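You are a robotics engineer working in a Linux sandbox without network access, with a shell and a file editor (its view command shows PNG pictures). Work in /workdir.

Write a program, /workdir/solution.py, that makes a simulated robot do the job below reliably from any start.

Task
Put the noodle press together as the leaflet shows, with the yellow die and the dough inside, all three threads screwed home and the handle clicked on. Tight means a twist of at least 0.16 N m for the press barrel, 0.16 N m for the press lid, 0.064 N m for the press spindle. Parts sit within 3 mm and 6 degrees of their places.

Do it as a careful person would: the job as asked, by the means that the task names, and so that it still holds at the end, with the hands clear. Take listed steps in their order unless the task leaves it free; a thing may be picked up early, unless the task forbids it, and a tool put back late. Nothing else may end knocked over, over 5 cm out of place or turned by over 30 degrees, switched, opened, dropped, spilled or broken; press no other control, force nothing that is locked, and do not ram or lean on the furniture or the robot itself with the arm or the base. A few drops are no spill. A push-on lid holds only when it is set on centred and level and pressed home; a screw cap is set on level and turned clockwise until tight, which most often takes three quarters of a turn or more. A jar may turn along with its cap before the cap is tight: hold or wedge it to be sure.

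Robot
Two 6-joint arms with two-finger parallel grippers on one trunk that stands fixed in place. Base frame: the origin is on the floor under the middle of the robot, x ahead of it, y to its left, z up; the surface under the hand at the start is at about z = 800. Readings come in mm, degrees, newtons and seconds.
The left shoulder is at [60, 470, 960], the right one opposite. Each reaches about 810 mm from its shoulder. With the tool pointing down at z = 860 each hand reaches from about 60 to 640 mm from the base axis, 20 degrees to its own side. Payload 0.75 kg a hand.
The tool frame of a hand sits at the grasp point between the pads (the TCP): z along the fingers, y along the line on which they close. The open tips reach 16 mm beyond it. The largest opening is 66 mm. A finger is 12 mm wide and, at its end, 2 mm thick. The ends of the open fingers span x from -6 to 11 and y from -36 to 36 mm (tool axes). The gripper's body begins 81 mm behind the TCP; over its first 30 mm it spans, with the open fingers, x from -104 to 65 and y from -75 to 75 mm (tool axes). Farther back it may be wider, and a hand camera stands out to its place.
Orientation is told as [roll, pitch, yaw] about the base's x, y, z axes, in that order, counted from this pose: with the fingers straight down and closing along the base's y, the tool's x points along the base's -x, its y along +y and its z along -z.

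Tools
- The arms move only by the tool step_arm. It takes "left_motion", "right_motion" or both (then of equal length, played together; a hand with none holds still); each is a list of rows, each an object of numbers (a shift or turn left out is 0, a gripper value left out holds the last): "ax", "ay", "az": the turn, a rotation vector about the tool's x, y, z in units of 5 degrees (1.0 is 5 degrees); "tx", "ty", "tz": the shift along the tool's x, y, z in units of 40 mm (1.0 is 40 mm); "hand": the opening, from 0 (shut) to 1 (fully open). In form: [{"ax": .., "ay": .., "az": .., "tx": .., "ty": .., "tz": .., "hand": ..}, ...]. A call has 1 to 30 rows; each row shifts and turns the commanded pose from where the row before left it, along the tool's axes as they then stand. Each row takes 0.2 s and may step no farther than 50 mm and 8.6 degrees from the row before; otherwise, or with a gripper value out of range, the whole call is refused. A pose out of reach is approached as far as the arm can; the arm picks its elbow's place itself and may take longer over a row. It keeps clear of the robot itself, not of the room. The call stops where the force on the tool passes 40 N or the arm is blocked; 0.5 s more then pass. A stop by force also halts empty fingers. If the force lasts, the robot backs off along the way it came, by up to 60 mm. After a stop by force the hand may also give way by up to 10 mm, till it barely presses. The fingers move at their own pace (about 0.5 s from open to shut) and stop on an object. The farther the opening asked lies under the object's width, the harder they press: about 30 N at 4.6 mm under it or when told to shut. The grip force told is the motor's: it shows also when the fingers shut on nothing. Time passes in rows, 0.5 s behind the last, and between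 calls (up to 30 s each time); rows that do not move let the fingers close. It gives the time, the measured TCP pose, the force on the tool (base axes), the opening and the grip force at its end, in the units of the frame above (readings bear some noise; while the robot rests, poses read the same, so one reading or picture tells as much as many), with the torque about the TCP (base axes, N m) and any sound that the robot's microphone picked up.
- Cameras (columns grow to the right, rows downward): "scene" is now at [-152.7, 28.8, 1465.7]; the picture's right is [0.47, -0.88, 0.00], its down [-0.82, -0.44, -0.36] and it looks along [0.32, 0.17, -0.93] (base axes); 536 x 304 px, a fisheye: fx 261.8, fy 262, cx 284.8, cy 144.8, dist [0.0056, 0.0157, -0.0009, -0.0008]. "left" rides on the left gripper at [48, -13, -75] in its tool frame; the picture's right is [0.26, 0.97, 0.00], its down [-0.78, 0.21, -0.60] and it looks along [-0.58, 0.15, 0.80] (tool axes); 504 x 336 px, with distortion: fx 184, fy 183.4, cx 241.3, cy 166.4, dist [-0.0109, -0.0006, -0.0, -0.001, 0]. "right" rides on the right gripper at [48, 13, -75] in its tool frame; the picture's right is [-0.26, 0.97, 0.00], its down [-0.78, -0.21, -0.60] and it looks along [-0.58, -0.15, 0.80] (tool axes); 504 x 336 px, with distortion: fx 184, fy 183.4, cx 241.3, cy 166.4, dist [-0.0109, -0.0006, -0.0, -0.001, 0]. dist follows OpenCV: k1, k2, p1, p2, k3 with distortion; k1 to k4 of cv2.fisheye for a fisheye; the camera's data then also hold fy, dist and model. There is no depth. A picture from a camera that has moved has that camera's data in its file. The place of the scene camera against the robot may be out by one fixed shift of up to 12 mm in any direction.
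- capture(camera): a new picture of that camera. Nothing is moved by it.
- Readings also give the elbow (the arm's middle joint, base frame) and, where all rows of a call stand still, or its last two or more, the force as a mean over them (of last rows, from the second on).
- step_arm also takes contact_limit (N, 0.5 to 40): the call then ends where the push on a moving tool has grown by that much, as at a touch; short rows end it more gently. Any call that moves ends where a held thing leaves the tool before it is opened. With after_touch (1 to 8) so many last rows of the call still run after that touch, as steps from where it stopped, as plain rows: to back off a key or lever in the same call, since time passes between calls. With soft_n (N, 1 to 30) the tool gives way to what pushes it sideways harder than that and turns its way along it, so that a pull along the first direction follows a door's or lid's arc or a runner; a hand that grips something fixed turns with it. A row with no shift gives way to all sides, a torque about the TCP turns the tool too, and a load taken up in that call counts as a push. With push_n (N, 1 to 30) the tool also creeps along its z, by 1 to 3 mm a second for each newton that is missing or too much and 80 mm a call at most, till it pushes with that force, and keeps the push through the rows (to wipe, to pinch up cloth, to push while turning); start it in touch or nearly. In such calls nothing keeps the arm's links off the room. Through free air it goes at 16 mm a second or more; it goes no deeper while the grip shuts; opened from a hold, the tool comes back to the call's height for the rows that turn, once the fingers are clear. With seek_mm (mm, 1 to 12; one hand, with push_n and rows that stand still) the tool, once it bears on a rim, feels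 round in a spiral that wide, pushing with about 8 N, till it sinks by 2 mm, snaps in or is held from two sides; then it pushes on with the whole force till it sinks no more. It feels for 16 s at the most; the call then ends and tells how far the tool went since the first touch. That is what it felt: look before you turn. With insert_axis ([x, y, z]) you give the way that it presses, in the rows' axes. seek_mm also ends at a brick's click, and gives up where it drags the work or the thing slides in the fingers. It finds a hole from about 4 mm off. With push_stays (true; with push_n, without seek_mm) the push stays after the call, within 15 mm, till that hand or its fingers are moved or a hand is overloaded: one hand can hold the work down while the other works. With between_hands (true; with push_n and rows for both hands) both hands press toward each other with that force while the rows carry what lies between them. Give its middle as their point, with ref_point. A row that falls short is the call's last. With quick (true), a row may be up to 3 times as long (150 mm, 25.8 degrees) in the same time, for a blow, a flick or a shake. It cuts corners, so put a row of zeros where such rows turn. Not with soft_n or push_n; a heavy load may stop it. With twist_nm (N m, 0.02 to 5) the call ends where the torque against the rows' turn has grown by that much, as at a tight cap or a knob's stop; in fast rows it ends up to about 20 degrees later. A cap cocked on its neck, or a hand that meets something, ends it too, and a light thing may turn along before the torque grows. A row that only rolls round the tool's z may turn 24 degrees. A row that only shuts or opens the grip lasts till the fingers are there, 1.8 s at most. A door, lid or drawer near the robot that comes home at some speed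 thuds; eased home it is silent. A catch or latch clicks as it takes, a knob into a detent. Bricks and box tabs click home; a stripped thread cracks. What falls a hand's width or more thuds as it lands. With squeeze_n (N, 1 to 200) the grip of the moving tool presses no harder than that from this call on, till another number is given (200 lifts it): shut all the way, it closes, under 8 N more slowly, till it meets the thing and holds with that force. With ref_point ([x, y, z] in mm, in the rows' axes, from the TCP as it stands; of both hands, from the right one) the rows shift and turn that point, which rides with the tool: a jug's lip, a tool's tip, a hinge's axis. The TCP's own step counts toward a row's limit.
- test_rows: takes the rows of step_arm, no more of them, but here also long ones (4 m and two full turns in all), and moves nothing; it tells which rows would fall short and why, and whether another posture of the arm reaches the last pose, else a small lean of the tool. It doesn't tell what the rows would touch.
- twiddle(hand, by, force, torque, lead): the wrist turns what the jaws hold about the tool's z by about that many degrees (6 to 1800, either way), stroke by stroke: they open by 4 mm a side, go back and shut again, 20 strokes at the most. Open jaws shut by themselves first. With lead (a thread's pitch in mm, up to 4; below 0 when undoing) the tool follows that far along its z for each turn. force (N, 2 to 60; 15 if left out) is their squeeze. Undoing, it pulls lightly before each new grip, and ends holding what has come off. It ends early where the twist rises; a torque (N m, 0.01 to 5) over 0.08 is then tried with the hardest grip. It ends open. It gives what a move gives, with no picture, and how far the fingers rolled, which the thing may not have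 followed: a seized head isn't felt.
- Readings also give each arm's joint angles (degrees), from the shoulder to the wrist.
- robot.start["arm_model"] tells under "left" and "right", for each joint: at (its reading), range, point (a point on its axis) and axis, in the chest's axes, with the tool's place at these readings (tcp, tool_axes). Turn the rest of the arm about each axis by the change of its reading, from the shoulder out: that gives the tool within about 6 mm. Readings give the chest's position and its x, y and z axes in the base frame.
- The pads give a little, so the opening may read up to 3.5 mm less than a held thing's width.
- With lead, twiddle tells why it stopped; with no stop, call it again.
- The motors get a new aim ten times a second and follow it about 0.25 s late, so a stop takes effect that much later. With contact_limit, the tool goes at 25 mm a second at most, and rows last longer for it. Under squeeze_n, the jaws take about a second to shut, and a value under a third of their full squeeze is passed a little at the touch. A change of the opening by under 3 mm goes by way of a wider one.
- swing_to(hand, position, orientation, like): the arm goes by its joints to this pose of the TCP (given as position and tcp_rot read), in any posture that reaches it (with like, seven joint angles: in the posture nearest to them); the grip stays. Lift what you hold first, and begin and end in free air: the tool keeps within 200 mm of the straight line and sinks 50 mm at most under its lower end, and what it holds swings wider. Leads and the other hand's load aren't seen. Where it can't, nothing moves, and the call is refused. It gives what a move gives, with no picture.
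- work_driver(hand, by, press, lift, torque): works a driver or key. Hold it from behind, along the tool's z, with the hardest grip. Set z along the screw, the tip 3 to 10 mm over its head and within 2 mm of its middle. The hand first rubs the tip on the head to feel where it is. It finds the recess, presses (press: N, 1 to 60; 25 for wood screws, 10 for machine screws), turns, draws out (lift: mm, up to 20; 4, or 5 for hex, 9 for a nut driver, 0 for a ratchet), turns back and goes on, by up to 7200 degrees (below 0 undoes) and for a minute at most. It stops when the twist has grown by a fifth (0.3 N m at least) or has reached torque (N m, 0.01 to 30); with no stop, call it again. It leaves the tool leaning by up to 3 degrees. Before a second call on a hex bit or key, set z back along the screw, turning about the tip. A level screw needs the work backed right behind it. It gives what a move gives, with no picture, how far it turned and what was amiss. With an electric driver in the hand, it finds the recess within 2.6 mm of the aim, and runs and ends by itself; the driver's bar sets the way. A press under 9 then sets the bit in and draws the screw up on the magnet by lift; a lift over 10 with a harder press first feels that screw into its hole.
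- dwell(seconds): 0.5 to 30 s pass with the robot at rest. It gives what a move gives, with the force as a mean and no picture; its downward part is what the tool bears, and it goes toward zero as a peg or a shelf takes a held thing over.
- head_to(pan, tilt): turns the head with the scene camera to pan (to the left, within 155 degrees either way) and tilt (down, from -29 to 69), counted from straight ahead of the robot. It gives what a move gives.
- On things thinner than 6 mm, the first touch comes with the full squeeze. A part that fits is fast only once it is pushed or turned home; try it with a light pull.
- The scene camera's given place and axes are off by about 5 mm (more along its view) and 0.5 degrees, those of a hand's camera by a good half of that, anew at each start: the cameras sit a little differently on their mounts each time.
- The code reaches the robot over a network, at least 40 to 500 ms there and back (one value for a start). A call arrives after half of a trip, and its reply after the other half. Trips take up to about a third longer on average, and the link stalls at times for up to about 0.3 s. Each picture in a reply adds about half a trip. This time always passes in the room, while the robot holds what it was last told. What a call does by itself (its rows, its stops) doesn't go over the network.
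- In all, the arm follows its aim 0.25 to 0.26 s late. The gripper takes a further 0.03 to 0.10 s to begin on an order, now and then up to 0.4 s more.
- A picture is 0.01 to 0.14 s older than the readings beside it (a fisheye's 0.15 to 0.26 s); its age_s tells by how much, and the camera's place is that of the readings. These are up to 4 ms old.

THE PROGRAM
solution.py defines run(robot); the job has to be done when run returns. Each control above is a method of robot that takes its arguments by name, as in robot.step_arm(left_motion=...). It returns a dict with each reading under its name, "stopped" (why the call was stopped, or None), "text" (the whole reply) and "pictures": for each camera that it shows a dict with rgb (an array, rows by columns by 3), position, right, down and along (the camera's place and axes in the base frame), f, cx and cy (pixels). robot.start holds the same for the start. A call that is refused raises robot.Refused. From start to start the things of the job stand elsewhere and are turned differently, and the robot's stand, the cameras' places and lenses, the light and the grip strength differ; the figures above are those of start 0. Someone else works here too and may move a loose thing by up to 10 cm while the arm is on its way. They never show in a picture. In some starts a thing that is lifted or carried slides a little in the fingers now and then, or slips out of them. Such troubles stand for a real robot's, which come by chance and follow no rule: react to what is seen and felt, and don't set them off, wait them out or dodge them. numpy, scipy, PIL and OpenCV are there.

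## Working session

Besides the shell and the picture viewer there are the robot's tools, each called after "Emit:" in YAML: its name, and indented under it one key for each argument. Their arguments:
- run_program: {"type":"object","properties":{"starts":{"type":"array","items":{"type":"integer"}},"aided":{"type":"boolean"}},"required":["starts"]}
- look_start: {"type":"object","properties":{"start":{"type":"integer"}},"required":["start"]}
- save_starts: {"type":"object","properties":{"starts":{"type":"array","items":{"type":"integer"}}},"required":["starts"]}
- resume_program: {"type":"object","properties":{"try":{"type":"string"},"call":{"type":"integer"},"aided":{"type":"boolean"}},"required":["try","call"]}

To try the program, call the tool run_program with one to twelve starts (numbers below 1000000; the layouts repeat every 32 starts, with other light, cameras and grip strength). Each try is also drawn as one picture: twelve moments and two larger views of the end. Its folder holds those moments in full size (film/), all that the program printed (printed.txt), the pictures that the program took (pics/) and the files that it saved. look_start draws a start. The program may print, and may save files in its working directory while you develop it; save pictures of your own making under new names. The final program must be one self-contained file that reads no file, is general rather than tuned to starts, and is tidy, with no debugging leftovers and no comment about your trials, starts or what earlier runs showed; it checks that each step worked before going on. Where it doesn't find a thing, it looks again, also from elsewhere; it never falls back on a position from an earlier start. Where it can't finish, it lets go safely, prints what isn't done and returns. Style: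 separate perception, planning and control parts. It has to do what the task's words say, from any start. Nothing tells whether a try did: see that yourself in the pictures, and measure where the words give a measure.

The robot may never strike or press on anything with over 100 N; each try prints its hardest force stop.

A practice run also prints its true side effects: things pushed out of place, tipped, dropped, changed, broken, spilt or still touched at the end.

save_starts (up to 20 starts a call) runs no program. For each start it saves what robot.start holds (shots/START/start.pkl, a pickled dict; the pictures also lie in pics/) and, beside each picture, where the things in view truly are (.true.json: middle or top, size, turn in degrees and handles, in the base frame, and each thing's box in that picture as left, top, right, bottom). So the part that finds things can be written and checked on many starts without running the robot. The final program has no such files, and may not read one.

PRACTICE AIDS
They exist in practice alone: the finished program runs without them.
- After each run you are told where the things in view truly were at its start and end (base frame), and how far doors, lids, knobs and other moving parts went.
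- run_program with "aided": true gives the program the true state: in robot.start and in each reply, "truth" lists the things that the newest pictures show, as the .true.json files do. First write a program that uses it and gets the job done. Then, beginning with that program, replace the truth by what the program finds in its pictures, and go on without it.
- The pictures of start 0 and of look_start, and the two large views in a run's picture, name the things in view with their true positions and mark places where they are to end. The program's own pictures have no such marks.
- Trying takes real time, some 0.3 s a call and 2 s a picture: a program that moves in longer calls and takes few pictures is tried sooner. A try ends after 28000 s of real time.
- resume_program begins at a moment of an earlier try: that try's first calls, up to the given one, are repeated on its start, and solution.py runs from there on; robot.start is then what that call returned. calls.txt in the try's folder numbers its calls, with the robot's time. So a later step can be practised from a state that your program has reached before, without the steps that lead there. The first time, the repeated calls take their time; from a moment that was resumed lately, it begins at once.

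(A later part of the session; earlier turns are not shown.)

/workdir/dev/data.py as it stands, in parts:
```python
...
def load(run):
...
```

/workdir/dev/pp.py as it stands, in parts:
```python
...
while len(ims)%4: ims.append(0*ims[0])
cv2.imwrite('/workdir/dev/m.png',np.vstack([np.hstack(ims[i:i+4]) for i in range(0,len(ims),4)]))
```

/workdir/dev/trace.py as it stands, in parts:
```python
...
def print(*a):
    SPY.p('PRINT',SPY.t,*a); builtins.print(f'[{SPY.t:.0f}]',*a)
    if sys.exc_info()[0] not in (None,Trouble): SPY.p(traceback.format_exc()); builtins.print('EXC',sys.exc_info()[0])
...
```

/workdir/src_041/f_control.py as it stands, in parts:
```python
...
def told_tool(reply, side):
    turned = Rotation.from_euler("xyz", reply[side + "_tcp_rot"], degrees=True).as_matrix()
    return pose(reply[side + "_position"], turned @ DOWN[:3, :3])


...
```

Emit:
run_program:
  starts: [1024,1025,1026,1027,1028,1029,1030,1031,1041,1042,1045,1049]

```text
start 1024: the program ran to its end; ended at 1123 s after 566 calls; force stops 0; side effects: none; picture: runs/041_start1024/film.png
truly, at the start (base frame, mm): noodle press stand middle [346.0, 167.0, 841.0], turned -85.0 degrees; yellow noodle die middle [230.0, 424.0, 818.0], turned -53.0 degrees; dough log middle [345.0, 279.0, 821.0], turned 4.0 degrees; press piston middle [508.0, 213.0, 812.0], turned 88.0 degrees; press barrel middle [520.0, -5.0, 826.0], turned 91.0 degrees; press lid middle [230.0, 20.0, 824.0], turned -58.0 degrees; press spindle middle [232.0, 177.0, 846.0], turned -171.0 degrees; press handle middle [256.0, -151.0, 826.0], turned 32.0 degrees; white draining board middle [332.0, -68.0, 820.0], turned -91.0 degrees; blue noodle die middle [269.0, 348.0, 818.0], turned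 -88.0 degrees; large folded baking paper sheet middle [531.0, 124.0, 800.0], its own corners [[449.0, -55.0, 800.0], [449.0, -55.0, 800.0], [453.0, 305.0, 800.0], [453.0, 305.0, 800.0]], 51% lying open; white draining board middle [311.0, 424.0, 805.0], turned -88.0 degrees; green noodle die middle [263.0, 497.0, 818.0], turned -88.0 degrees; noodle press leaflet middle [533.0, 526.0, 933.0], turned -92.0 degrees; unwrapped baking paper roll middle [665.0, -115.0, 825.0], turned 0.0 degrees; kitchen scale tare button middle [677.0, -10.0, 819.0], slid to -0.0 (shut 0.0, open 2.0)
truly, at the end (base frame, mm): noodle press stand middle [346.0, 167.0, 841.0], turned -85.0 degrees; press barrel middle [346.0, 167.0, 920.0], turned 143.0 degrees; press lid middle [346.0, 167.0, 974.0], turned 73.0 degrees; press spindle middle [346.0, 167.0, 1013.0], turned -81.0 degrees; press handle middle [346.0, 167.0, 1061.0], turned -86.0 degrees; green noodle die middle [263.0, 497.0, 818.0], turned -88.0 degrees; white draining board middle [311.0, 424.0, 805.0], turned -88.0 degrees; blue noodle die middle [267.0, 345.0, 818.0], turned -87.0 degrees; noodle press leaflet middle [533.0, 526.0, 933.0], turned -92.0 degrees
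truly, parts that move: kitchen scale tare button slides from 0 (shut) to 2 (open) mm: -0 at the start, -0 to -0 on the way, -0 at the end; kettle switch turns from 0 (shut) to 14 (open) degrees: 0 at the start, 0 to 0 on the way, 0 at the end; kettle lid turns from 0 (shut) to 82 (open) degrees: -0 at the start, -0 to -0 on the way, -0 at the end
The press is put together.

start 1025: the program ran to its end; ended at 1189 s after 564 calls; force stops 0; side effects: none; picture: runs/041_start1025/film.png
truly, at the start (base frame, mm): noodle press stand middle [455.0, 198.0, 841.0], turned -88.0 degrees; yellow noodle die middle [460.0, 578.0, 808.0], turned -80.0 degrees; dough log middle [322.0, 280.0, 825.0], turned 102.0 degrees; press piston middle [335.0, 137.0, 812.0], turned -154.0 degrees; press barrel middle [586.0, -12.0, 850.0], turned 34.0 degrees; press lid middle [445.0, -212.0, 821.0], turned 68.0 degrees; press spindle middle [387.0, 67.0, 846.0], turned -150.0 degrees; press handle middle [311.0, -148.0, 816.0], turned 100.0 degrees; white draining board middle [425.0, -75.0, 820.0], turned -90.0 degrees; blue noodle die middle [380.0, 340.0, 818.0], turned -90.0 degrees; white draining board middle [425.0, 415.0, 805.0], turned -90.0 degrees; green noodle die middle [380.0, 490.0, 818.0], turned -90.0 degrees
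truly, at the end (base frame, mm): noodle press stand middle [455.0, 198.0, 841.0], turned -88.0 degrees; press barrel middle [455.0, 198.0, 920.0], turned 165.0 degrees; press lid middle [455.0, 198.0, 974.0], turned 115.0 degrees; press spindle middle [455.0, 198.0, 1013.0], turned -103.0 degrees; press handle middle [455.0, 198.0, 1061.0], turned 92.0 degrees; green noodle die middle [380.0, 490.0, 818.0], turned -90.0 degrees; blue noodle die middle [380.0, 340.0, 818.0], turned -90.0 degrees; white draining board middle [425.0, 415.0, 805.0], turned -90.0 degrees
truly, parts that move: kitchen scale tare button slides from 0 (shut) to 2 (open) mm: -0 at the start, -0 to -0 on the way, -0 at the end; kettle switch turns from 0 (shut) to 14 (open) degrees: 0 at the start, 0 to 0 on the way, 0 at the end; kettle lid turns from 0 (shut) to 82 (open) degrees: -0 at the start, -0 to -0 on the way, -0 at the end; left wide cupboard door turns from 0 (shut) to 108 (open) degrees: 0 at the start, 0 to 0 on the way, 0 at the end; top drawer slides from 0 (shut) to 595 (open) mm: 0 at the start, 0 to 0 on the way, 0 at the end; right wide cupboard door turns from 0 (shut) to 108 (open) degrees: 0 at the start, 0 to 0 on the way, 0 at the end; second drawer slides from 0 (shut) to 595 (open) mm: 0 at the start, 0 to 0 on the way, 0 at the end
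lid: it is no longer where it was
The press is put together.

start 1026: the program ran to its end; ended at 1016 s after 561 calls; force stops 0; side effects: none; picture: runs/041_start1026/film.png
truly, at the start (base frame, mm): noodle press stand middle [385.0, 121.0, 841.0], turned -93.0 degrees; yellow noodle die middle [544.0, 110.0, 808.0], turned -94.0 degrees; dough log middle [285.0, 359.0, 835.0], turned -129.0 degrees; press piston middle [268.0, 128.0, 812.0], turned 99.0 degrees; press barrel middle [540.0, -8.0, 850.0], turned 170.0 degrees; press lid middle [426.0, -257.0, 822.0], turned -168.0 degrees; press spindle middle [257.0, -65.0, 846.0], turned 24.0 degrees; press handle middle [312.0, -224.0, 826.0], turned 72.0 degrees; white draining board middle [375.0, -125.0, 820.0], turned -90.0 degrees; blue noodle die middle [330.0, 290.0, 818.0], turned -90.0 degrees; white draining board middle [375.0, 365.0, 805.0], turned -90.0 degrees; green noodle die middle [330.0, 440.0, 818.0], turned -90.0 degrees; noodle press leaflet middle [590.0, 485.0, 933.0], turned -90.0 degrees; large folded baking paper sheet middle [582.0, 75.0, 800.0], its own corners [[503.0, -105.0, 800.0], [503.0, -105.0, 800.0], [502.0, 255.0, 800.0], [502.0, 255.0, 800.0]], 52% lying open
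truly, at the end (base frame, mm): noodle press stand middle [387.0, 122.0, 841.0], turned -94.0 degrees; press barrel middle [387.0, 122.0, 920.0], turned -170.0 degrees; press lid middle [387.0, 122.0, 974.0], turned 20.0 degrees; press spindle middle [387.0, 122.0, 1013.0], turned 18.0 degrees; press handle middle [387.0, 122.0, 1061.0], turned -94.0 degrees; green noodle die middle [330.0, 440.0, 818.0], turned -90.0 degrees; white draining board middle [375.0, 365.0, 805.0], turned -90.0 degrees; blue noodle die middle [330.0, 290.0, 818.0], turned -90.0 degrees; noodle press leaflet middle [590.0, 485.0, 933.0], turned -90.0 degrees
truly, parts that move: kettle switch turns from 0 (shut) to 14 (open) degrees: 0 at the start, 0 to 0 on the way, 0 at the end; kettle lid turns from 0 (shut) to 82 (open) degrees: -0 at the start, -0 to -0 on the way, -0 at the end; kitchen scale tare button slides from 0 (shut) to 2 (open) mm: -0 at the start, -0 to -0 on the way, -0 at the end; top drawer slides from 0 (shut) to 595 (open) mm: 0 at the start, 0 to 0 on the way, 0 at the end; left wide cupboard door turns from 0 (shut) to 108 (open) degrees: 0 at the start, 0 to 0 on the way, 0 at the end; right wide cupboard door turns from 0 (shut) to 108 (open) degrees: 0 at the start, 0 to 0 on the way, 0 at the end; second drawer slides from 0 (shut) to 595 (open) mm: 0 at the start, 0 to 0 on the way, 0 at the end
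The press is put together.

start 1027: the program ran to its end; ended at 1029 s after 522 calls; force stops 0; side effects: none; picture: runs/041_start1027/film.png
truly, at the start (base frame, mm): noodle press stand middle [343.0, 161.0, 841.0], turned -99.0 degrees; yellow noodle die middle [233.0, 456.0, 818.0], turned 126.0 degrees; dough log middle [373.0, 347.0, 835.0], turned -60.0 degrees; press piston middle [216.0, 225.0, 812.0], turned -168.0 degrees; press barrel middle [406.0, -36.0, 860.0], turned -33.0 degrees; press lid middle [297.0, -210.0, 825.0], turned 40.0 degrees; press spindle middle [498.0, 187.0, 846.0], turned -5.0 degrees; press handle middle [215.0, 37.0, 816.0], turned 104.0 degrees; white draining board middle [345.0, -102.0, 820.0], turned -89.0 degrees; blue noodle die middle [266.0, 382.0, 818.0], turned -88.0 degrees; white draining board middle [308.0, 458.0, 805.0], turned -88.0 degrees; large folded baking paper sheet middle [532.0, 125.0, 800.0], its own corners [[453.0, -55.0, 800.0], [453.0, -55.0, 800.0], [452.0, 305.0, 800.0], [452.0, 305.0, 800.0]], 52% lying open; green noodle die middle [260.0, 532.0, 818.0], turned -88.0 degrees; noodle press leaflet middle [540.0, 535.0, 933.0], turned -90.0 degrees
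truly, at the end (base frame, mm): noodle press stand middle [344.0, 161.0, 841.0], turned -99.0 degrees; press barrel middle [344.0, 161.0, 920.0], turned -29.0 degrees; press lid middle [344.0, 161.0, 974.0], turned -31.0 degrees; press spindle middle [344.0, 161.0, 1013.0], turned -23.0 degrees; press handle middle [344.0, 161.0, 1061.0], turned 81.0 degrees; green noodle die middle [260.0, 532.0, 818.0], turned -88.0 degrees; blue noodle die middle [266.0, 382.0, 818.0], turned -88.0 degrees; white draining board middle [308.0, 458.0, 805.0], turned -88.0 degrees; noodle press leaflet middle [540.0, 535.0, 933.0], turned -90.0 degrees
truly, parts that move: kitchen scale tare button slides from 0 (shut) to 2 (open) mm: -0 at the start, -0 to -0 on the way, -0 at the end; kettle switch turns from 0 (shut) to 14 (open) degrees: 0 at the start, 0 to 0 on the way, 0 at the end; kettle lid turns from 0 (shut) to 82 (open) degrees: -0 at the start, -0 to -0 on the way, -0 at the end
barrel: the arm was stopped on its way
The press is put together.

start 1028: the program ran to its end; ended at 1425 s after 646 calls; force stops 0; side effects: none; picture: runs/041_start1028/film.png
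truly, at the start (base frame, mm): noodle press stand middle [435.0, 70.0, 841.0], turned -90.0 degrees; yellow noodle die middle [470.0, 435.0, 818.0], turned -12.0 degrees; dough log middle [421.0, 329.0, 835.0], turned 97.0 degrees; press piston middle [595.0, 97.0, 812.0], turned -45.0 degrees; press barrel middle [435.0, -44.0, 858.0], turned 0.0 degrees; press lid middle [444.0, -151.0, 825.0], turned 107.0 degrees; press spindle middle [326.0, 24.0, 846.0], turned -40.0 degrees; press handle middle [565.0, -329.0, 816.0], turned 88.0 degrees; white draining board middle [425.0, -175.0, 820.0], turned -90.0 degrees; blue noodle die middle [362.0, 266.0, 818.0], turned -97.0 degrees; white draining board middle [417.0, 334.0, 805.0], turned -97.0 degrees; green noodle die middle [382.0, 415.0, 818.0], turned -97.0 degrees
truly, at the end (base frame, mm): noodle press stand middle [397.0, 104.0, 841.0], turned -98.0 degrees; press barrel middle [397.0, 104.0, 920.0], turned 39.0 degrees; press lid middle [397.0, 104.0, 974.0], turned 136.0 degrees; press spindle middle [397.0, 104.0, 1013.0], turned -12.0 degrees; press handle middle [397.0, 104.0, 1061.0], turned -97.0 degrees; green noodle die middle [382.0, 415.0, 818.0], turned -97.0 degrees; white draining board middle [417.0, 334.0, 805.0], turned -97.0 degrees; blue noodle die middle [362.0, 266.0, 818.0], turned -97.0 degrees; noodle press leaflet middle [640.0, 435.0, 933.0], turned -90.0 degrees; dish cloth middle [199.0, 775.0, 811.0], its own corners [[146.0, 809.0, 801.0], [131.0, 741.0, 803.0], [226.0, 664.0, 803.0], [305.0, 872.0, 801.0]], 51% lying open
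truly, parts that move: kettle switch turns from 0 (shut) to 14 (open) degrees: 0 at the start, 0 to 0 on the way, 0 at the end; kettle lid turns from 0 (shut) to 82 (open) degrees: -0 at the start, -0 to -0 on the way, -0 at the end; left wide cupboard door turns from 0 (shut) to 108 (open) degrees: 0 at the start, 0 to 0 on the way, 0 at the end; kitchen scale tare button slides from 0 (shut) to 2 (open) mm: -0 at the start, -0 to -0 on the way, -0 at the end; top drawer slides from 0 (shut) to 595 (open) mm: 0 at the start, 0 to 0 on the way, 0 at the end; carton flap turns from 0 (shut) to 170 (open) degrees: 0 at the start, 0 to 0 on the way, 0 at the end; front dust tab turns from 0 (shut) to 150 (open) degrees: -0 at the start, -0 to -0 on the way, -0 at the end; second drawer slides from 0 (shut) to 595 (open) mm: 0 at the start, 0 to 0 on the way, 0 at the end
barrel: it slipped out of the fingers
lid: the arm was stopped on its way
lid: it cannot be set on the way it is held
The press is put together.

start 1029: the program ran to its end; ended at 1153 s after 517 calls; force stops 0; side effects: none; picture: runs/041_start1029/film.png
truly, at the start (base frame, mm): noodle press stand middle [463.0, 154.0, 841.0], turned 85.0 degrees; yellow noodle die middle [549.0, 509.0, 818.0], turned -79.0 degrees; dough log middle [437.0, 401.0, 835.0], turned 174.0 degrees; press piston middle [668.0, 221.0, 812.0], turned 166.0 degrees; press barrel middle [548.0, -11.0, 860.0], turned 118.0 degrees; press lid middle [550.0, -152.0, 825.0], turned 96.0 degrees; press spindle middle [463.0, -129.0, 856.0], turned -152.0 degrees; press handle middle [386.0, -80.0, 826.0], turned -64.0 degrees; blue noodle die middle [426.0, 327.0, 818.0], turned -91.0 degrees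; white draining board middle [473.0, 401.0, 805.0], turned -91.0 degrees; green noodle die middle [430.0, 477.0, 818.0], turned -91.0 degrees
truly, at the end (base frame, mm): noodle press stand middle [413.0, 142.0, 841.0], turned 85.0 degrees; press barrel middle [413.0, 142.0, 920.0], turned 116.0 degrees; press lid middle [413.0, 142.0, 974.0], turned 49.0 degrees; press spindle middle [413.0, 142.0, 1013.0], turned -96.0 degrees; press handle middle [413.0, 142.0, 1061.0], turned -95.0 degrees; green noodle die middle [430.0, 477.0, 818.0], turned -91.0 degrees; blue noodle die middle [426.0, 327.0, 818.0], turned -91.0 degrees; white draining board middle [473.0, 401.0, 805.0], turned -91.0 degrees
truly, parts that move: kettle switch turns from 0 (shut) to 14 (open) degrees: 0 at the start, 0 to 0 on the way, 0 at the end; kitchen scale tare button slides from 0 (shut) to 2 (open) mm: -0 at the start, -0 to -0 on the way, -0 at the end; kettle lid turns from 0 (shut) to 82 (open) degrees: -0 at the start, -0 to -0 on the way, -0 at the end; top drawer slides from 0 (shut) to 595 (open) mm: 0 at the start, 0 to 0 on the way, 0 at the end; left wide cupboard door turns from 0 (shut) to 108 (open) degrees: 0 at the start, 0 to 0 on the way, 0 at the end; second drawer slides from 0 (shut) to 595 (open) mm: 0 at the start, 0 to 0 on the way, 0 at the end
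The press is put together.

start 1030: the program ran to its end; ended at 1075 s after 510 calls; force stops 0; side effects: none; picture: runs/041_start1030/film.png
truly, at the start (base frame, mm): noodle press stand middle [407.0, 185.0, 841.0], turned -77.0 degrees; yellow noodle die middle [462.0, 538.0, 818.0], turned 148.0 degrees; dough log middle [488.0, 376.0, 835.0], turned 27.0 degrees; press piston middle [545.0, 173.0, 812.0], turned -88.0 degrees; press barrel middle [494.0, 28.0, 860.0], turned -176.0 degrees; press lid middle [567.0, -233.0, 815.0], turned -117.0 degrees; press spindle middle [609.0, -41.0, 846.0], turned -93.0 degrees; press handle middle [352.0, -164.0, 826.0], turned -73.0 degrees; blue noodle die middle [383.0, 362.0, 818.0], turned -88.0 degrees; white draining board middle [425.0, 438.0, 805.0], turned -88.0 degrees; green noodle die middle [377.0, 512.0, 818.0], turned -88.0 degrees
truly, at the end (base frame, mm): noodle press stand middle [407.0, 186.0, 841.0], turned -76.0 degrees; press barrel middle [407.0, 186.0, 920.0], turned 25.0 degrees; press lid middle [407.0, 186.0, 974.0], turned -98.0 degrees; press spindle middle [407.0, 186.0, 1013.0], turned 163.0 degrees; press handle middle [407.0, 186.0, 1061.0], turned -75.0 degrees; green noodle die middle [377.0, 512.0, 818.0], turned -88.0 degrees; blue noodle die middle [383.0, 362.0, 818.0], turned -88.0 degrees; white draining board middle [425.0, 438.0, 805.0], turned -88.0 degrees; noodle press leaflet middle [640.0, 535.0, 933.0], turned -90.0 degrees
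truly, parts that move: kitchen scale tare button slides from 0 (shut) to 2 (open) mm: -0 at the start, -0 to -0 on the way, -0 at the end; kettle switch turns from 0 (shut) to 14 (open) degrees: 0 at the start, 0 to 0 on the way, 0 at the end; kettle lid turns from 0 (shut) to 82 (open) degrees: -0 at the start, -0 to -0 on the way, -0 at the end; left wide cupboard door turns from 0 (shut) to 108 (open) degrees: 0 at the start, 0 to 0 on the way, 0 at the end; top drawer slides from 0 (shut) to 595 (open) mm: 0 at the start, 0 to 0 on the way, 0 at the end; carton flap turns from 0 (shut) to 170 (open) degrees: 0 at the start, 0 to 0 on the way, 0 at the end; second drawer slides from 0 (shut) to 595 (open) mm: 0 at the start, 0 to 0 on the way, 0 at the end
The press is put together.

start 1031: the program ran to its end; ended at 1004 s after 507 calls; force stops 0; side effects: none; picture: runs/041_start1031/film.png
truly, at the start (base frame, mm): noodle press stand middle [400.0, 102.0, 841.0], turned -104.0 degrees; yellow noodle die middle [370.0, 536.0, 808.0], turned -168.0 degrees; dough log middle [384.0, 355.0, 835.0], turned -165.0 degrees; press piston middle [496.0, 239.0, 819.0], turned 78.0 degrees; press barrel middle [442.0, -105.0, 860.0], turned -22.0 degrees; press lid middle [366.0, -211.0, 825.0], turned -38.0 degrees; press spindle middle [541.0, 180.0, 846.0], turned 7.0 degrees; press handle middle [533.0, 53.0, 816.0], turned -94.0 degrees; blue noodle die middle [380.0, 283.0, 818.0], turned -87.0 degrees; white draining board middle [426.0, -167.0, 820.0], turned -101.0 degrees; white draining board middle [421.0, 360.0, 805.0], turned -87.0 degrees; green noodle die middle [372.0, 433.0, 818.0], turned -87.0 degrees; large folded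 baking paper sheet middle [632.0, 75.0, 800.0], its own corners [[553.0, -105.0, 800.0], [553.0, -105.0, 800.0], [552.0, 255.0, 800.0], [552.0, 255.0, 800.0]], 52% lying open; noodle press leaflet middle [640.0, 485.0, 933.0], turned -90.0 degrees
truly, at the end (base frame, mm): noodle press stand middle [400.0, 102.0, 841.0], turned -104.0 degrees; press barrel middle [400.0, 102.0, 920.0], turned -5.0 degrees; press lid middle [400.0, 102.0, 974.0], turned 67.0 degrees; press spindle middle [400.0, 102.0, 1013.0], turned 14.0 degrees; press handle middle [400.0, 102.0, 1061.0], turned -103.0 degrees; green noodle die middle [372.0, 433.0, 818.0], turned -87.0 degrees; white draining board middle [421.0, 360.0, 805.0], turned -87.0 degrees; blue noodle die middle [380.0, 283.0, 818.0], turned -87.0 degrees; noodle press leaflet middle [640.0, 485.0, 933.0], turned -90.0 degrees
truly, parts that move: kettle switch turns from 0 (shut) to 14 (open) degrees: 0 at the start, 0 to 0 on the way, 0 at the end; kitchen scale tare button slides from 0 (shut) to 2 (open) mm: -0 at the start, -0 to -0 on the way, -0 at the end; left wide cupboard door turns from 0 (shut) to 108 (open) degrees: 0 at the start, 0 to 0 on the way, 0 at the end; top drawer slides from 0 (shut) to 595 (open) mm: 0 at the start, 0 to 0 on the way, 0 at the end; kettle lid turns from 0 (shut) to 82 (open) degrees: -0 at the start, -0 to -0 on the way, -0 at the end; second drawer slides from 0 (shut) to 595 (open) mm: 0 at the start, 0 to 0 on the way, 0 at the end
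The press is put together.

start 1041: the program ran to its end; ended at 946 s after 507 calls; force stops 0; side effects: none; picture: runs/041_start1041/film.png
truly, at the start (base frame, mm): noodle press stand middle [358.0, 49.0, 841.0], turned 0.0 degrees; yellow noodle die middle [321.0, 498.0, 808.0], turned -138.0 degrees; dough log middle [259.0, 327.0, 835.0], turned 126.0 degrees; press piston middle [325.0, 191.0, 818.0], turned 60.0 degrees; press barrel middle [570.0, -7.0, 850.0], turned 25.0 degrees; press lid middle [361.0, -132.0, 825.0], turned -65.0 degrees; press spindle middle [350.0, -260.0, 856.0], turned -98.0 degrees; press handle middle [307.0, -349.0, 816.0], turned -19.0 degrees; white draining board middle [317.0, -170.0, 820.0], turned -91.0 degrees; blue noodle die middle [261.0, 250.0, 818.0], turned -93.0 degrees; white draining board middle [310.0, 323.0, 805.0], turned -93.0 degrees; green noodle die middle [270.0, 400.0, 818.0], turned -93.0 degrees; noodle press leaflet middle [526.0, 454.0, 933.0], turned -91.0 degrees; large folded baking paper sheet middle [532.0, 25.0, 800.0], its own corners [[453.0, -155.0, 800.0], [453.0, -155.0, 800.0], [452.0, 205.0, 800.0], [452.0, 205.0, 800.0]], 52% lying open; kettle switch middle [653.0, 232.0, 838.0], turned to 0.0 degrees (shut 0.0, open 14.0); kettle lid middle [751.0, 284.0, 1015.0], turned to -0.0 degrees (shut 0.0, open 82.0)
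truly, at the end (base frame, mm): noodle press stand middle [278.0, 52.0, 841.0], turned 4.0 degrees; press barrel middle [278.0, 52.0, 920.0], turned -73.0 degrees; press lid middle [278.0, 52.0, 974.0], turned -64.0 degrees; press spindle middle [278.0, 52.0, 1013.0], turned 65.0 degrees; press handle middle [278.0, 52.0, 1061.0], turned -146.0 degrees; green noodle die middle [270.0, 400.0, 818.0], turned -93.0 degrees; noodle press leaflet middle [526.0, 454.0, 933.0], turned -91.0 degrees; white draining board middle [310.0, 323.0, 805.0], turned -93.0 degrees; blue noodle die middle [261.0, 250.0, 818.0], turned -93.0 degrees; white draining board middle [317.0, -170.0, 820.0], turned -91.0 degrees
truly, parts that move: kettle switch turns from 0 (shut) to 14 (open) degrees: 0 at the start, 0 to 0 on the way, 0 at the end; kettle lid turns from 0 (shut) to 82 (open) degrees: -0 at the start, -0 to -0 on the way, -0 at the end; kitchen scale tare button slides from 0 (shut) to 2 (open) mm: -0 at the start, -0 to -0 on the way, -0 at the end
The press is put together.

start 1042: the program ran to its end; ended at 1017 s after 486 calls; force stops 0; side effects: none; picture: runs/041_start1042/film.png
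truly, at the start (base frame, mm): noodle press stand middle [335.0, 70.0, 841.0], turned -90.0 degrees; yellow noodle die middle [348.0, 337.0, 818.0], turned -100.0 degrees; dough log middle [350.0, 427.0, 835.0], turned -90.0 degrees; press piston middle [347.0, 236.0, 822.0], turned 67.0 degrees; press barrel middle [309.0, -366.0, 826.0], turned 177.0 degrees; press lid middle [343.0, -85.0, 825.0], turned 127.0 degrees; press spindle middle [227.0, -95.0, 856.0], turned -48.0 degrees; press handle middle [433.0, -216.0, 816.0], turned 104.0 degrees; white draining board middle [309.0, -181.0, 820.0], turned -92.0 degrees; blue noodle die middle [263.0, 271.0, 818.0], turned -90.0 degrees; large folded baking paper sheet middle [532.0, 25.0, 800.0], its own corners [[453.0, -155.0, 800.0], [453.0, -155.0, 800.0], [452.0, 205.0, 800.0], [452.0, 205.0, 800.0]], 52% lying open; white draining board middle [308.0, 346.0, 805.0], turned -90.0 degrees; green noodle die middle [263.0, 421.0, 818.0], turned -90.0 degrees; unwrapped baking paper roll middle [665.0, -215.0, 825.0], turned 0.0 degrees; kitchen scale tare button middle [677.0, -109.0, 819.0], slid to -0.0 (shut 0.0, open 2.0); noodle press leaflet middle [519.0, 429.0, 933.0], turned -89.0 degrees
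truly, at the end (base frame, mm): noodle press stand middle [335.0, 70.0, 841.0], turned -90.0 degrees; press barrel middle [335.0, 70.0, 920.0], turned 107.0 degrees; press lid middle [335.0, 70.0, 974.0], turned 154.0 degrees; press spindle middle [335.0, 70.0, 1013.0], turned -52.0 degrees; press handle middle [335.0, 70.0, 1061.0], turned -120.0 degrees; green noodle die middle [263.0, 421.0, 818.0], turned -90.0 degrees; noodle press leaflet middle [519.0, 429.0, 933.0], turned -89.0 degrees; white draining board middle [308.0, 346.0, 805.0], turned -90.0 degrees; blue noodle die middle [263.0, 271.0, 818.0], turned -90.0 degrees; white draining board middle [309.0, -181.0, 820.0], turned -92.0 degrees
truly, parts that move: kitchen scale tare button slides from 0 (shut) to 2 (open) mm: -0 at the start, -0 to -0 on the way, -0 at the end; kettle switch turns from 0 (shut) to 14 (open) degrees: 0 at the start, 0 to 0 on the way, 0 at the end; kettle lid turns from 0 (shut) to 82 (open) degrees: -0 at the start, -0 to -0 on the way, -0 at the end; carton flap turns from 0 (shut) to 170 (open) degrees: 0 at the start, 0 to 0 on the way, 0 at the end
handle: there is no way for the arm
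The press is put together.

start 1045: the program ran to its end; ended at 1323 s after 570 calls; force stops 0; side effects: none; picture: runs/041_start1045/film.png
truly, at the start (base frame, mm): noodle press stand middle [312.0, 109.0, 841.0], turned -83.0 degrees; yellow noodle die middle [387.0, 409.0, 818.0], turned -68.0 degrees; dough log middle [382.0, 547.0, 820.0], turned -176.0 degrees; press piston middle [214.0, 267.0, 817.0], turned -129.0 degrees; press barrel middle [490.0, 84.0, 850.0], turned -169.0 degrees; press lid middle [382.0, -61.0, 825.0], turned 108.0 degrees; press spindle middle [216.0, -193.0, 846.0], turned 143.0 degrees; press handle middle [360.0, -292.0, 816.0], turned 152.0 degrees; white draining board middle [335.0, -123.0, 820.0], turned -91.0 degrees; blue noodle die middle [281.0, 302.0, 818.0], turned -86.0 degrees; white draining board middle [322.0, 380.0, 805.0], turned -86.0 degrees; green noodle die middle [272.0, 452.0, 818.0], turned -86.0 degrees; large folded baking paper sheet middle [532.0, 75.0, 800.0], its own corners [[453.0, -105.0, 800.0], [453.0, -105.0, 800.0], [452.0, 255.0, 800.0], [452.0, 255.0, 800.0]], 52% lying open; noodle press leaflet middle [540.0, 485.0, 933.0], turned -90.0 degrees
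truly, at the end (base frame, mm): noodle press stand middle [313.0, 109.0, 841.0], turned -83.0 degrees; press barrel middle [313.0, 109.0, 920.0], turned -172.0 degrees; press lid middle [313.0, 109.0, 974.0], turned 107.0 degrees; press spindle middle [313.0, 109.0, 1013.0], turned 78.0 degrees; press handle middle [313.0, 109.0, 1061.0], turned 97.0 degrees; green noodle die middle [270.0, 454.0, 818.0], turned -88.0 degrees; white draining board middle [322.0, 380.0, 805.0], turned -86.0 degrees; blue noodle die middle [281.0, 302.0, 818.0], turned -86.0 degrees; noodle press leaflet middle [540.0, 485.0, 933.0], turned -90.0 degrees
truly, parts that move: kitchen scale tare button slides from 0 (shut) to 2 (open) mm: -0 at the start, -0 to -0 on the way, -0 at the end; kettle switch turns from 0 (shut) to 14 (open) degrees: 0 at the start, 0 to 0 on the way, 0 at the end; kettle lid turns from 0 (shut) to 82 (open) degrees: -0 at the start, -0 to -0 on the way, -0 at the end; carton flap turns from 0 (shut) to 170 (open) degrees: 0 at the start, 0 to 0 on the way, 0 at the end
handle: it is no longer where it was
The press is put together.

start 1049: the program ran to its end; ended at 1496 s after 619 calls; force stops 0; side effects: none; picture: runs/041_start1049/film.png
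truly, at the start (base frame, mm): noodle press stand middle [479.0, 63.0, 841.0], turned -93.0 degrees; yellow noodle die middle [363.0, 265.0, 814.0], turned 87.0 degrees; dough log middle [483.0, 231.0, 835.0], turned -80.0 degrees; press piston middle [399.0, 342.0, 822.0], turned -162.0 degrees; press barrel middle [475.0, -368.0, 850.0], turned 135.0 degrees; press lid middle [554.0, -205.0, 825.0], turned -127.0 degrees; press spindle middle [365.0, -13.0, 846.0], turned -3.0 degrees; press handle middle [381.0, -220.0, 826.0], turned -98.0 degrees; blue noodle die middle [423.0, 268.0, 818.0], turned -91.0 degrees; white draining board middle [475.0, -175.0, 820.0], turned -90.0 degrees; white draining board middle [469.0, 342.0, 805.0], turned -91.0 degrees; green noodle die middle [426.0, 418.0, 818.0], turned -91.0 degrees
truly, at the end (base frame, mm): noodle press stand middle [408.0, 112.0, 841.0], turned -89.0 degrees; press barrel middle [408.0, 112.0, 920.0], turned 98.0 degrees; press lid middle [408.0, 112.0, 974.0], turned -139.0 degrees; press spindle middle [408.0, 112.0, 1013.0], turned 17.0 degrees; press handle middle [408.0, 112.0, 1061.0], turned 92.0 degrees; green noodle die middle [426.0, 418.0, 818.0], turned -91.0 degrees; blue noodle die middle [423.0, 268.0, 818.0], turned -91.0 degrees; white draining board middle [469.0, 342.0, 805.0], turned -91.0 degrees; dish cloth middle [249.0, 775.0, 811.0], its own corners [[196.0, 809.0, 801.0], [181.0, 741.0, 803.0], [276.0, 664.0, 803.0], [355.0, 872.0, 801.0]], 51% lying open
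truly, parts that move: kettle switch turns from 0 (shut) to 14 (open) degrees: 0 at the start, 0 to 0 on the way, 0 at the end; kettle lid turns from 0 (shut) to 82 (open) degrees: -0 at the start, -0 to -0 on the way, -0 at the end; kitchen scale tare button slides from 0 (shut) to 2 (open) mm: -0 at the start, -0 to -0 on the way, -0 at the end; left wide cupboard door turns from 0 (shut) to 108 (open) degrees: 0 at the start, 0 to 0 on the way, 0 at the end; top drawer slides from 0 (shut) to 595 (open) mm: 0 at the start, 0 to 0 on the way, 0 at the end; carton flap turns from 0 (shut) to 170 (open) degrees: 0 at the start, 0 to 0 on the way, 0 at the end; second drawer slides from 0 (shut) to 595 (open) mm: 0 at the start, 0 to 0 on the way, 0 at the end; right wide cupboard door turns from 0 (shut) to 108 (open) degrees: 0 at the start, 0 to 0 on the way, 0 at the end
handle: the fingers met something on the way to it
handle: the fingers met something on the way to it
The press is put together.
```

View /workdir/runs/041_start1028/film.png

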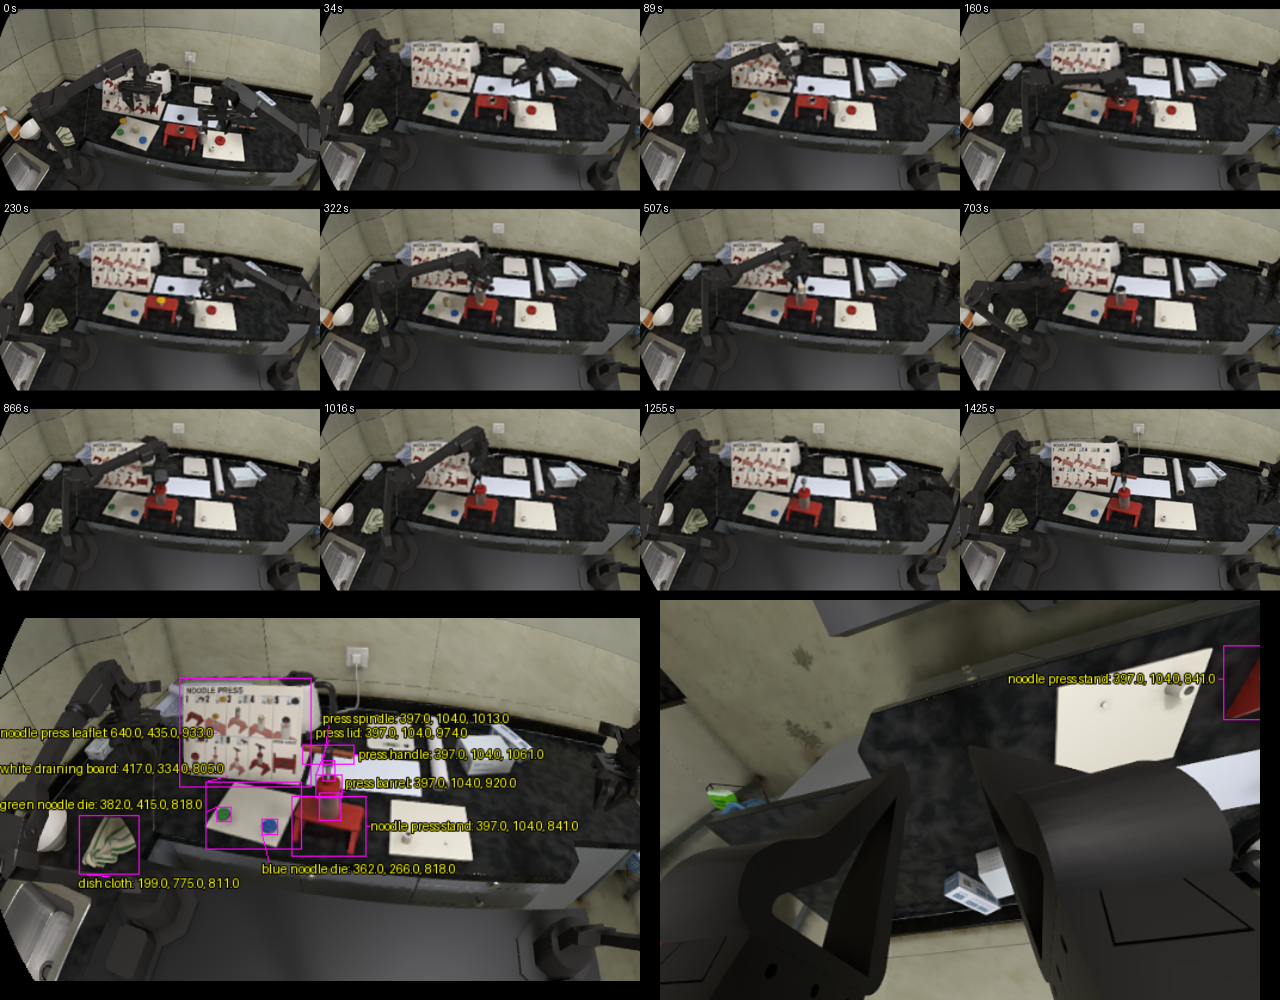

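```bash
cd /workdir && ls runs/041_start1027/film && grep -n "stopped on its way" -B22 -A6 src/f_control.py | head -120; grep -v "step_arm$\|capture$" runs/041_start1027/calls.txt runs/041_start1028/calls.txt | head -30
```

```text
00_0s.png
01_32s.png
02_60s.png
03_97s.png
04_171s.png
05_249s.png
06_314s.png
07_437s.png
08_614s.png
09_807s.png
10_896s.png
11_1029s.png
252-        reply = robot.dwell(seconds=1)
253-        arms = {side: Arm(side, robot.start) for side in self.SIDES}
254-        pictures = {side: robot.capture(camera=side)["pictures"][side] for side in self.SIDES}
255-        mounts = {side: inv(told_tool(reply, side)) @ told_pose(pictures[side]) for side in self.SIDES}
256-        self.calibration = Calibration(arms, mounts)
257-        for side in self.SIDES:
258-            self.calibration.set_mount(side, *fit_mount([(pictures[side], reply[side + "_opening"])], mounts[side]))
259-        self.hands = {side: Hand(robot, side, arms[side], self.calibration) for side in self.SIDES}
260-        self.scene = Scene(self.calibration)
261-        self.out = set(self.SIDES)      # the arms that are not parked
262-        self.head_shift = np.eye(4)
263-        self.sweeps = cycle([(0, 35), (-100, 25), (60, 42)])
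264-
265-    def go(self, hand, q):
266-        """Travels to a posture round the things and the other hand; False if there is no way."""
267-        obstacles = self.scene.obstacles() + [solid for side in self.out - {hand.side} for solid in self.hands[side].solids]
268-        for _ in range(3):
269-            corners = q is not None and hand.reach.route(hand.q, q, hand.opening, obstacles, hand.load and hand.load.skin)
270-            if not corners or hand.travel(corners):
271-                return bool(corners)
272-            if hand.reply["stopped"]:
273-                break
274:        raise Trouble("the arm was stopped on its way")
275-
276-    def reach(self, hand, tool):
277-        if not self.go(hand, hand.reach.joints(tool)):
278-            raise Trouble("there is no way for the arm")
279-
280-    def park(self, but=None):
runs/041_start1027/calls.txt:1 1.7 s dwell
runs/041_start1027/calls.txt:6 11.6 s head_to
runs/041_start1027/calls.txt:7 12.9 s dwell
runs/041_start1027/calls.txt:98 224.3 s dwell
runs/041_start1028/calls.txt:1 1.7 s dwell
runs/041_start1028/calls.txt:6 11.8 s head_to
runs/041_start1028/calls.txt:7 13.1 s dwell
runs/041_start1028/calls.txt:109 264.2 s dwell
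runs/041_start1028/calls.txt:300 704.1 s dwell
runs/041_start1028/calls.txt:310 723.4 s dwell
runs/041_start1028/calls.txt:534 1183.9 s head_to
runs/041_start1028/calls.txt:535 1185.2 s dwell
```

```bash
cd /workdir && sed -n 288,312p runs/041_start1028/calls.txt | tr '\n' ';'; echo; sed -n 88,102p runs/041_start1027/calls.txt | tr '\n' ';'; echo; python3 - <<'E'
import glob,cv2,numpy as np,os,json
def idx(run,call):
    L=[l.split() for l in open(f'runs/{run}/calls.txt')]
    return sum(1 for l in L if l[3]=='capture' and int(l[0])<call)+3
ims=[]
for run,call in(('041_start1028',300),('041_start1027',98)):
    fs=sorted(glob.glob(f'runs/{run}/pics/*.png')); k=idx(run,call)
    for f in fs[k-2:k+2]:
        j=json.load(open(f[:-4]+'.json')); print(f,j['position'],j['along'])
        im=cv2.resize(cv2.imread(f),(336,224),interpolation=cv2.INTER_AREA); im=(255*(im/255.)**.75).astype(np.uint8)
        cv2.putText(im,os.path.basename(f)[:-4],(4,16),0,.5,(0,255,255),1); ims.append(im)
f=glob.glob('runs/041_start1028/film/07*')[0]; big=cv2.imread(f); print(big.shape)
big=cv2.resize(big,(1344,int(1344*big.shape[0]/big.shape[1])),interpolation=cv2.INTER_CUBIC); big=(255*(big/255.)**.7).astype(np.uint8)
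cv2.imwrite('dev/m.png',np.vstack([np.hstack(ims[:4]),np.hstack(ims[4:]),big[:560]]))
E
grep -n "def travel" -A 32 src/f_control.py; grep -n "def call" -A 22 src/f_control.py
```

```text
288 678.2 s step_arm;289 679.3 s step_arm;290 681.4 s step_arm;291 682.9 s step_arm;292 684.1 s step_arm;293 685.4 s step_arm;294 687.2 s step_arm;295 687.6 s capture;296 698.2 s step_arm;297 699.8 s step_arm;298 701.3 s step_arm;299 702.8 s step_arm;300 704.1 s dwell;301 705.6 s step_arm;302 712.1 s step_arm;303 712.6 s capture;304 714.4 s step_arm;305 716.6 s step_arm;306 717.8 s step_arm;307 719.0 s step_arm;308 720.3 s step_arm;309 722.0 s step_arm;310 723.4 s dwell;311 725.0 s step_arm;312 726.3 s step_arm;
88 208.7 s step_arm;89 210.9 s step_arm;90 212.3 s step_arm;91 213.6 s step_arm;92 214.9 s step_arm;93 216.4 s step_arm;94 218.1 s step_arm;95 219.8 s step_arm;96 220.1 s capture;97 223.0 s step_arm;98 224.3 s dwell;99 225.9 s step_arm;100 227.7 s step_arm;101 230.8 s step_arm;102 231.0 s capture;
runs/041_start1028/pics/331_left.png [367.1, -48.6, 879.3] [0.6208, -0.7779, -0.0969]
runs/041_start1028/pics/339_left.png [379.1, -80.1, 900.9] [0.6261, -0.7747, -0.0893]
runs/041_start1028/pics/348_left.png [342.8, 472.5, 874.6] [0.9285, 0.3622, -0.0816]
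runs/041_start1028/pics/359_left.png [307.0, 503.3, 1009.4] [0.7335, 0.2535, -0.6306]
runs/041_start1027/pics/110_left.png [358.6, 31.7, 1006.3] [0.5077, -0.5355, -0.6749]
runs/041_start1027/pics/121_left.png [367.8, 19.4, 998.0] [0.5109, -0.5384, -0.6701]
runs/041_start1027/pics/128_left.png [334.9, 79.0, 1051.9] [0.4546, -0.5785, -0.6773]
runs/041_start1027/pics/130_left.png [325.4, -46.9, 1006.2] [0.1363, 0.2199, -0.966]
(400, 640, 3)
216:    def travel(self, corners, pace=40.0):
217-        """Moves by the joints through those postures; False if the arm was stopped or did not get there."""
218-        path = []
219-        for a, b in zip([self.q] + corners, corners):
220-            if np.abs(b - a).max() > 0.01:
221-                path += self.reach.between(a, b, pace, eased=True)
222-        if path and not self.follow(path, rest=1):
223-            return False
224-        if np.abs(self.q - corners[-1]).max() > 20:
225-            goal = self.arm.forward(corners[-1] + self.SAG)
226-            turned = Rotation.from_matrix(goal[:3, :3] @ DOWN[:3, :3].T).as_euler("xyz", degrees=True)
227-            try:
228-                self.read(self.robot.swing_to(hand=self.side, position=goal[:3, 3].tolist(), orientation=turned.tolist(),
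229-                                              like=np.insert(corners[-1], 2, 0).tolist()))
230-            except self.robot.Refused:
231-                return False
232-            self.wound = np.zeros(6)
233-        return np.abs(self.q - corners[-1]).max() <= 20
234-
235-    def open_to(self, width, **options):
236-        return self.call([{"hand": float(np.clip(width / MAX_OPENING, 0, 1))}], **options)
237-
238-    def look(self):
239-        picture = self.robot.capture(camera=self.side)["pictures"][self.side]
240-        self.q = self.sharpened(self.q, told_pose(picture) @ inv(self.calibration.mounts[self.side]))
241-        return View(picture, self.calibration.camera(self.side, self.q), placed(fingers(self.opening), self.tool))
242-
243-
244-class Body:
245-    """Brings the arms where they are wanted, one at a time, and uses their cameras to keep the scene true."""
246-    SIDES = {"right": -1, "left": 1}
247-    FIRST_VIEWS = {"left": ((290, 30), (230, 35), (200, 20), (200, 45), (200, 30)),
248-                   "right": ((300, 45), (240, 45), (220, 35), (220, 55), (220, 45))}
85:    def call(self, rows, **options):
86-        return self.read(self.robot.step_arm(**{self.side + "_motion": rows}, **options))
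87-
88-    def follow(self, path, rest=0, opening=None, **options):
89-        """Runs through a list of joint readings; False if the arm was stopped on the way."""
90-        begin, wound = self.q, self.wound
91-        previous, rows = begin, []
92-        aim = self.arm.forward(begin + self.SAG + self.band * wound)
93-        for q in path:
94-            change = q - previous
95-            wound = np.where(np.abs(change) > 0.02, np.sign(change), wound)
96-            goal = self.arm.forward(q + self.SAG + self.band * wound)
97-            step = offset(aim, goal)
98-            count = int(np.ceil(max(norm(step[:3]) / 49, norm(step[3:]) / 8.4, 1e-9)))
99-            for k in range(count):
100-                part = offset(aim, goal) / (count - k)
101-                rows.append(row(part))
102-                aim = nudge(aim, part)
103-            previous = q
104-        rows += [STILL] * rest
105-        if opening is not None:
106-            rows[0] = dict(rows[0], hand=float(opening / MAX_OPENING))
107-        for first in range(0, len(rows), 30):
```

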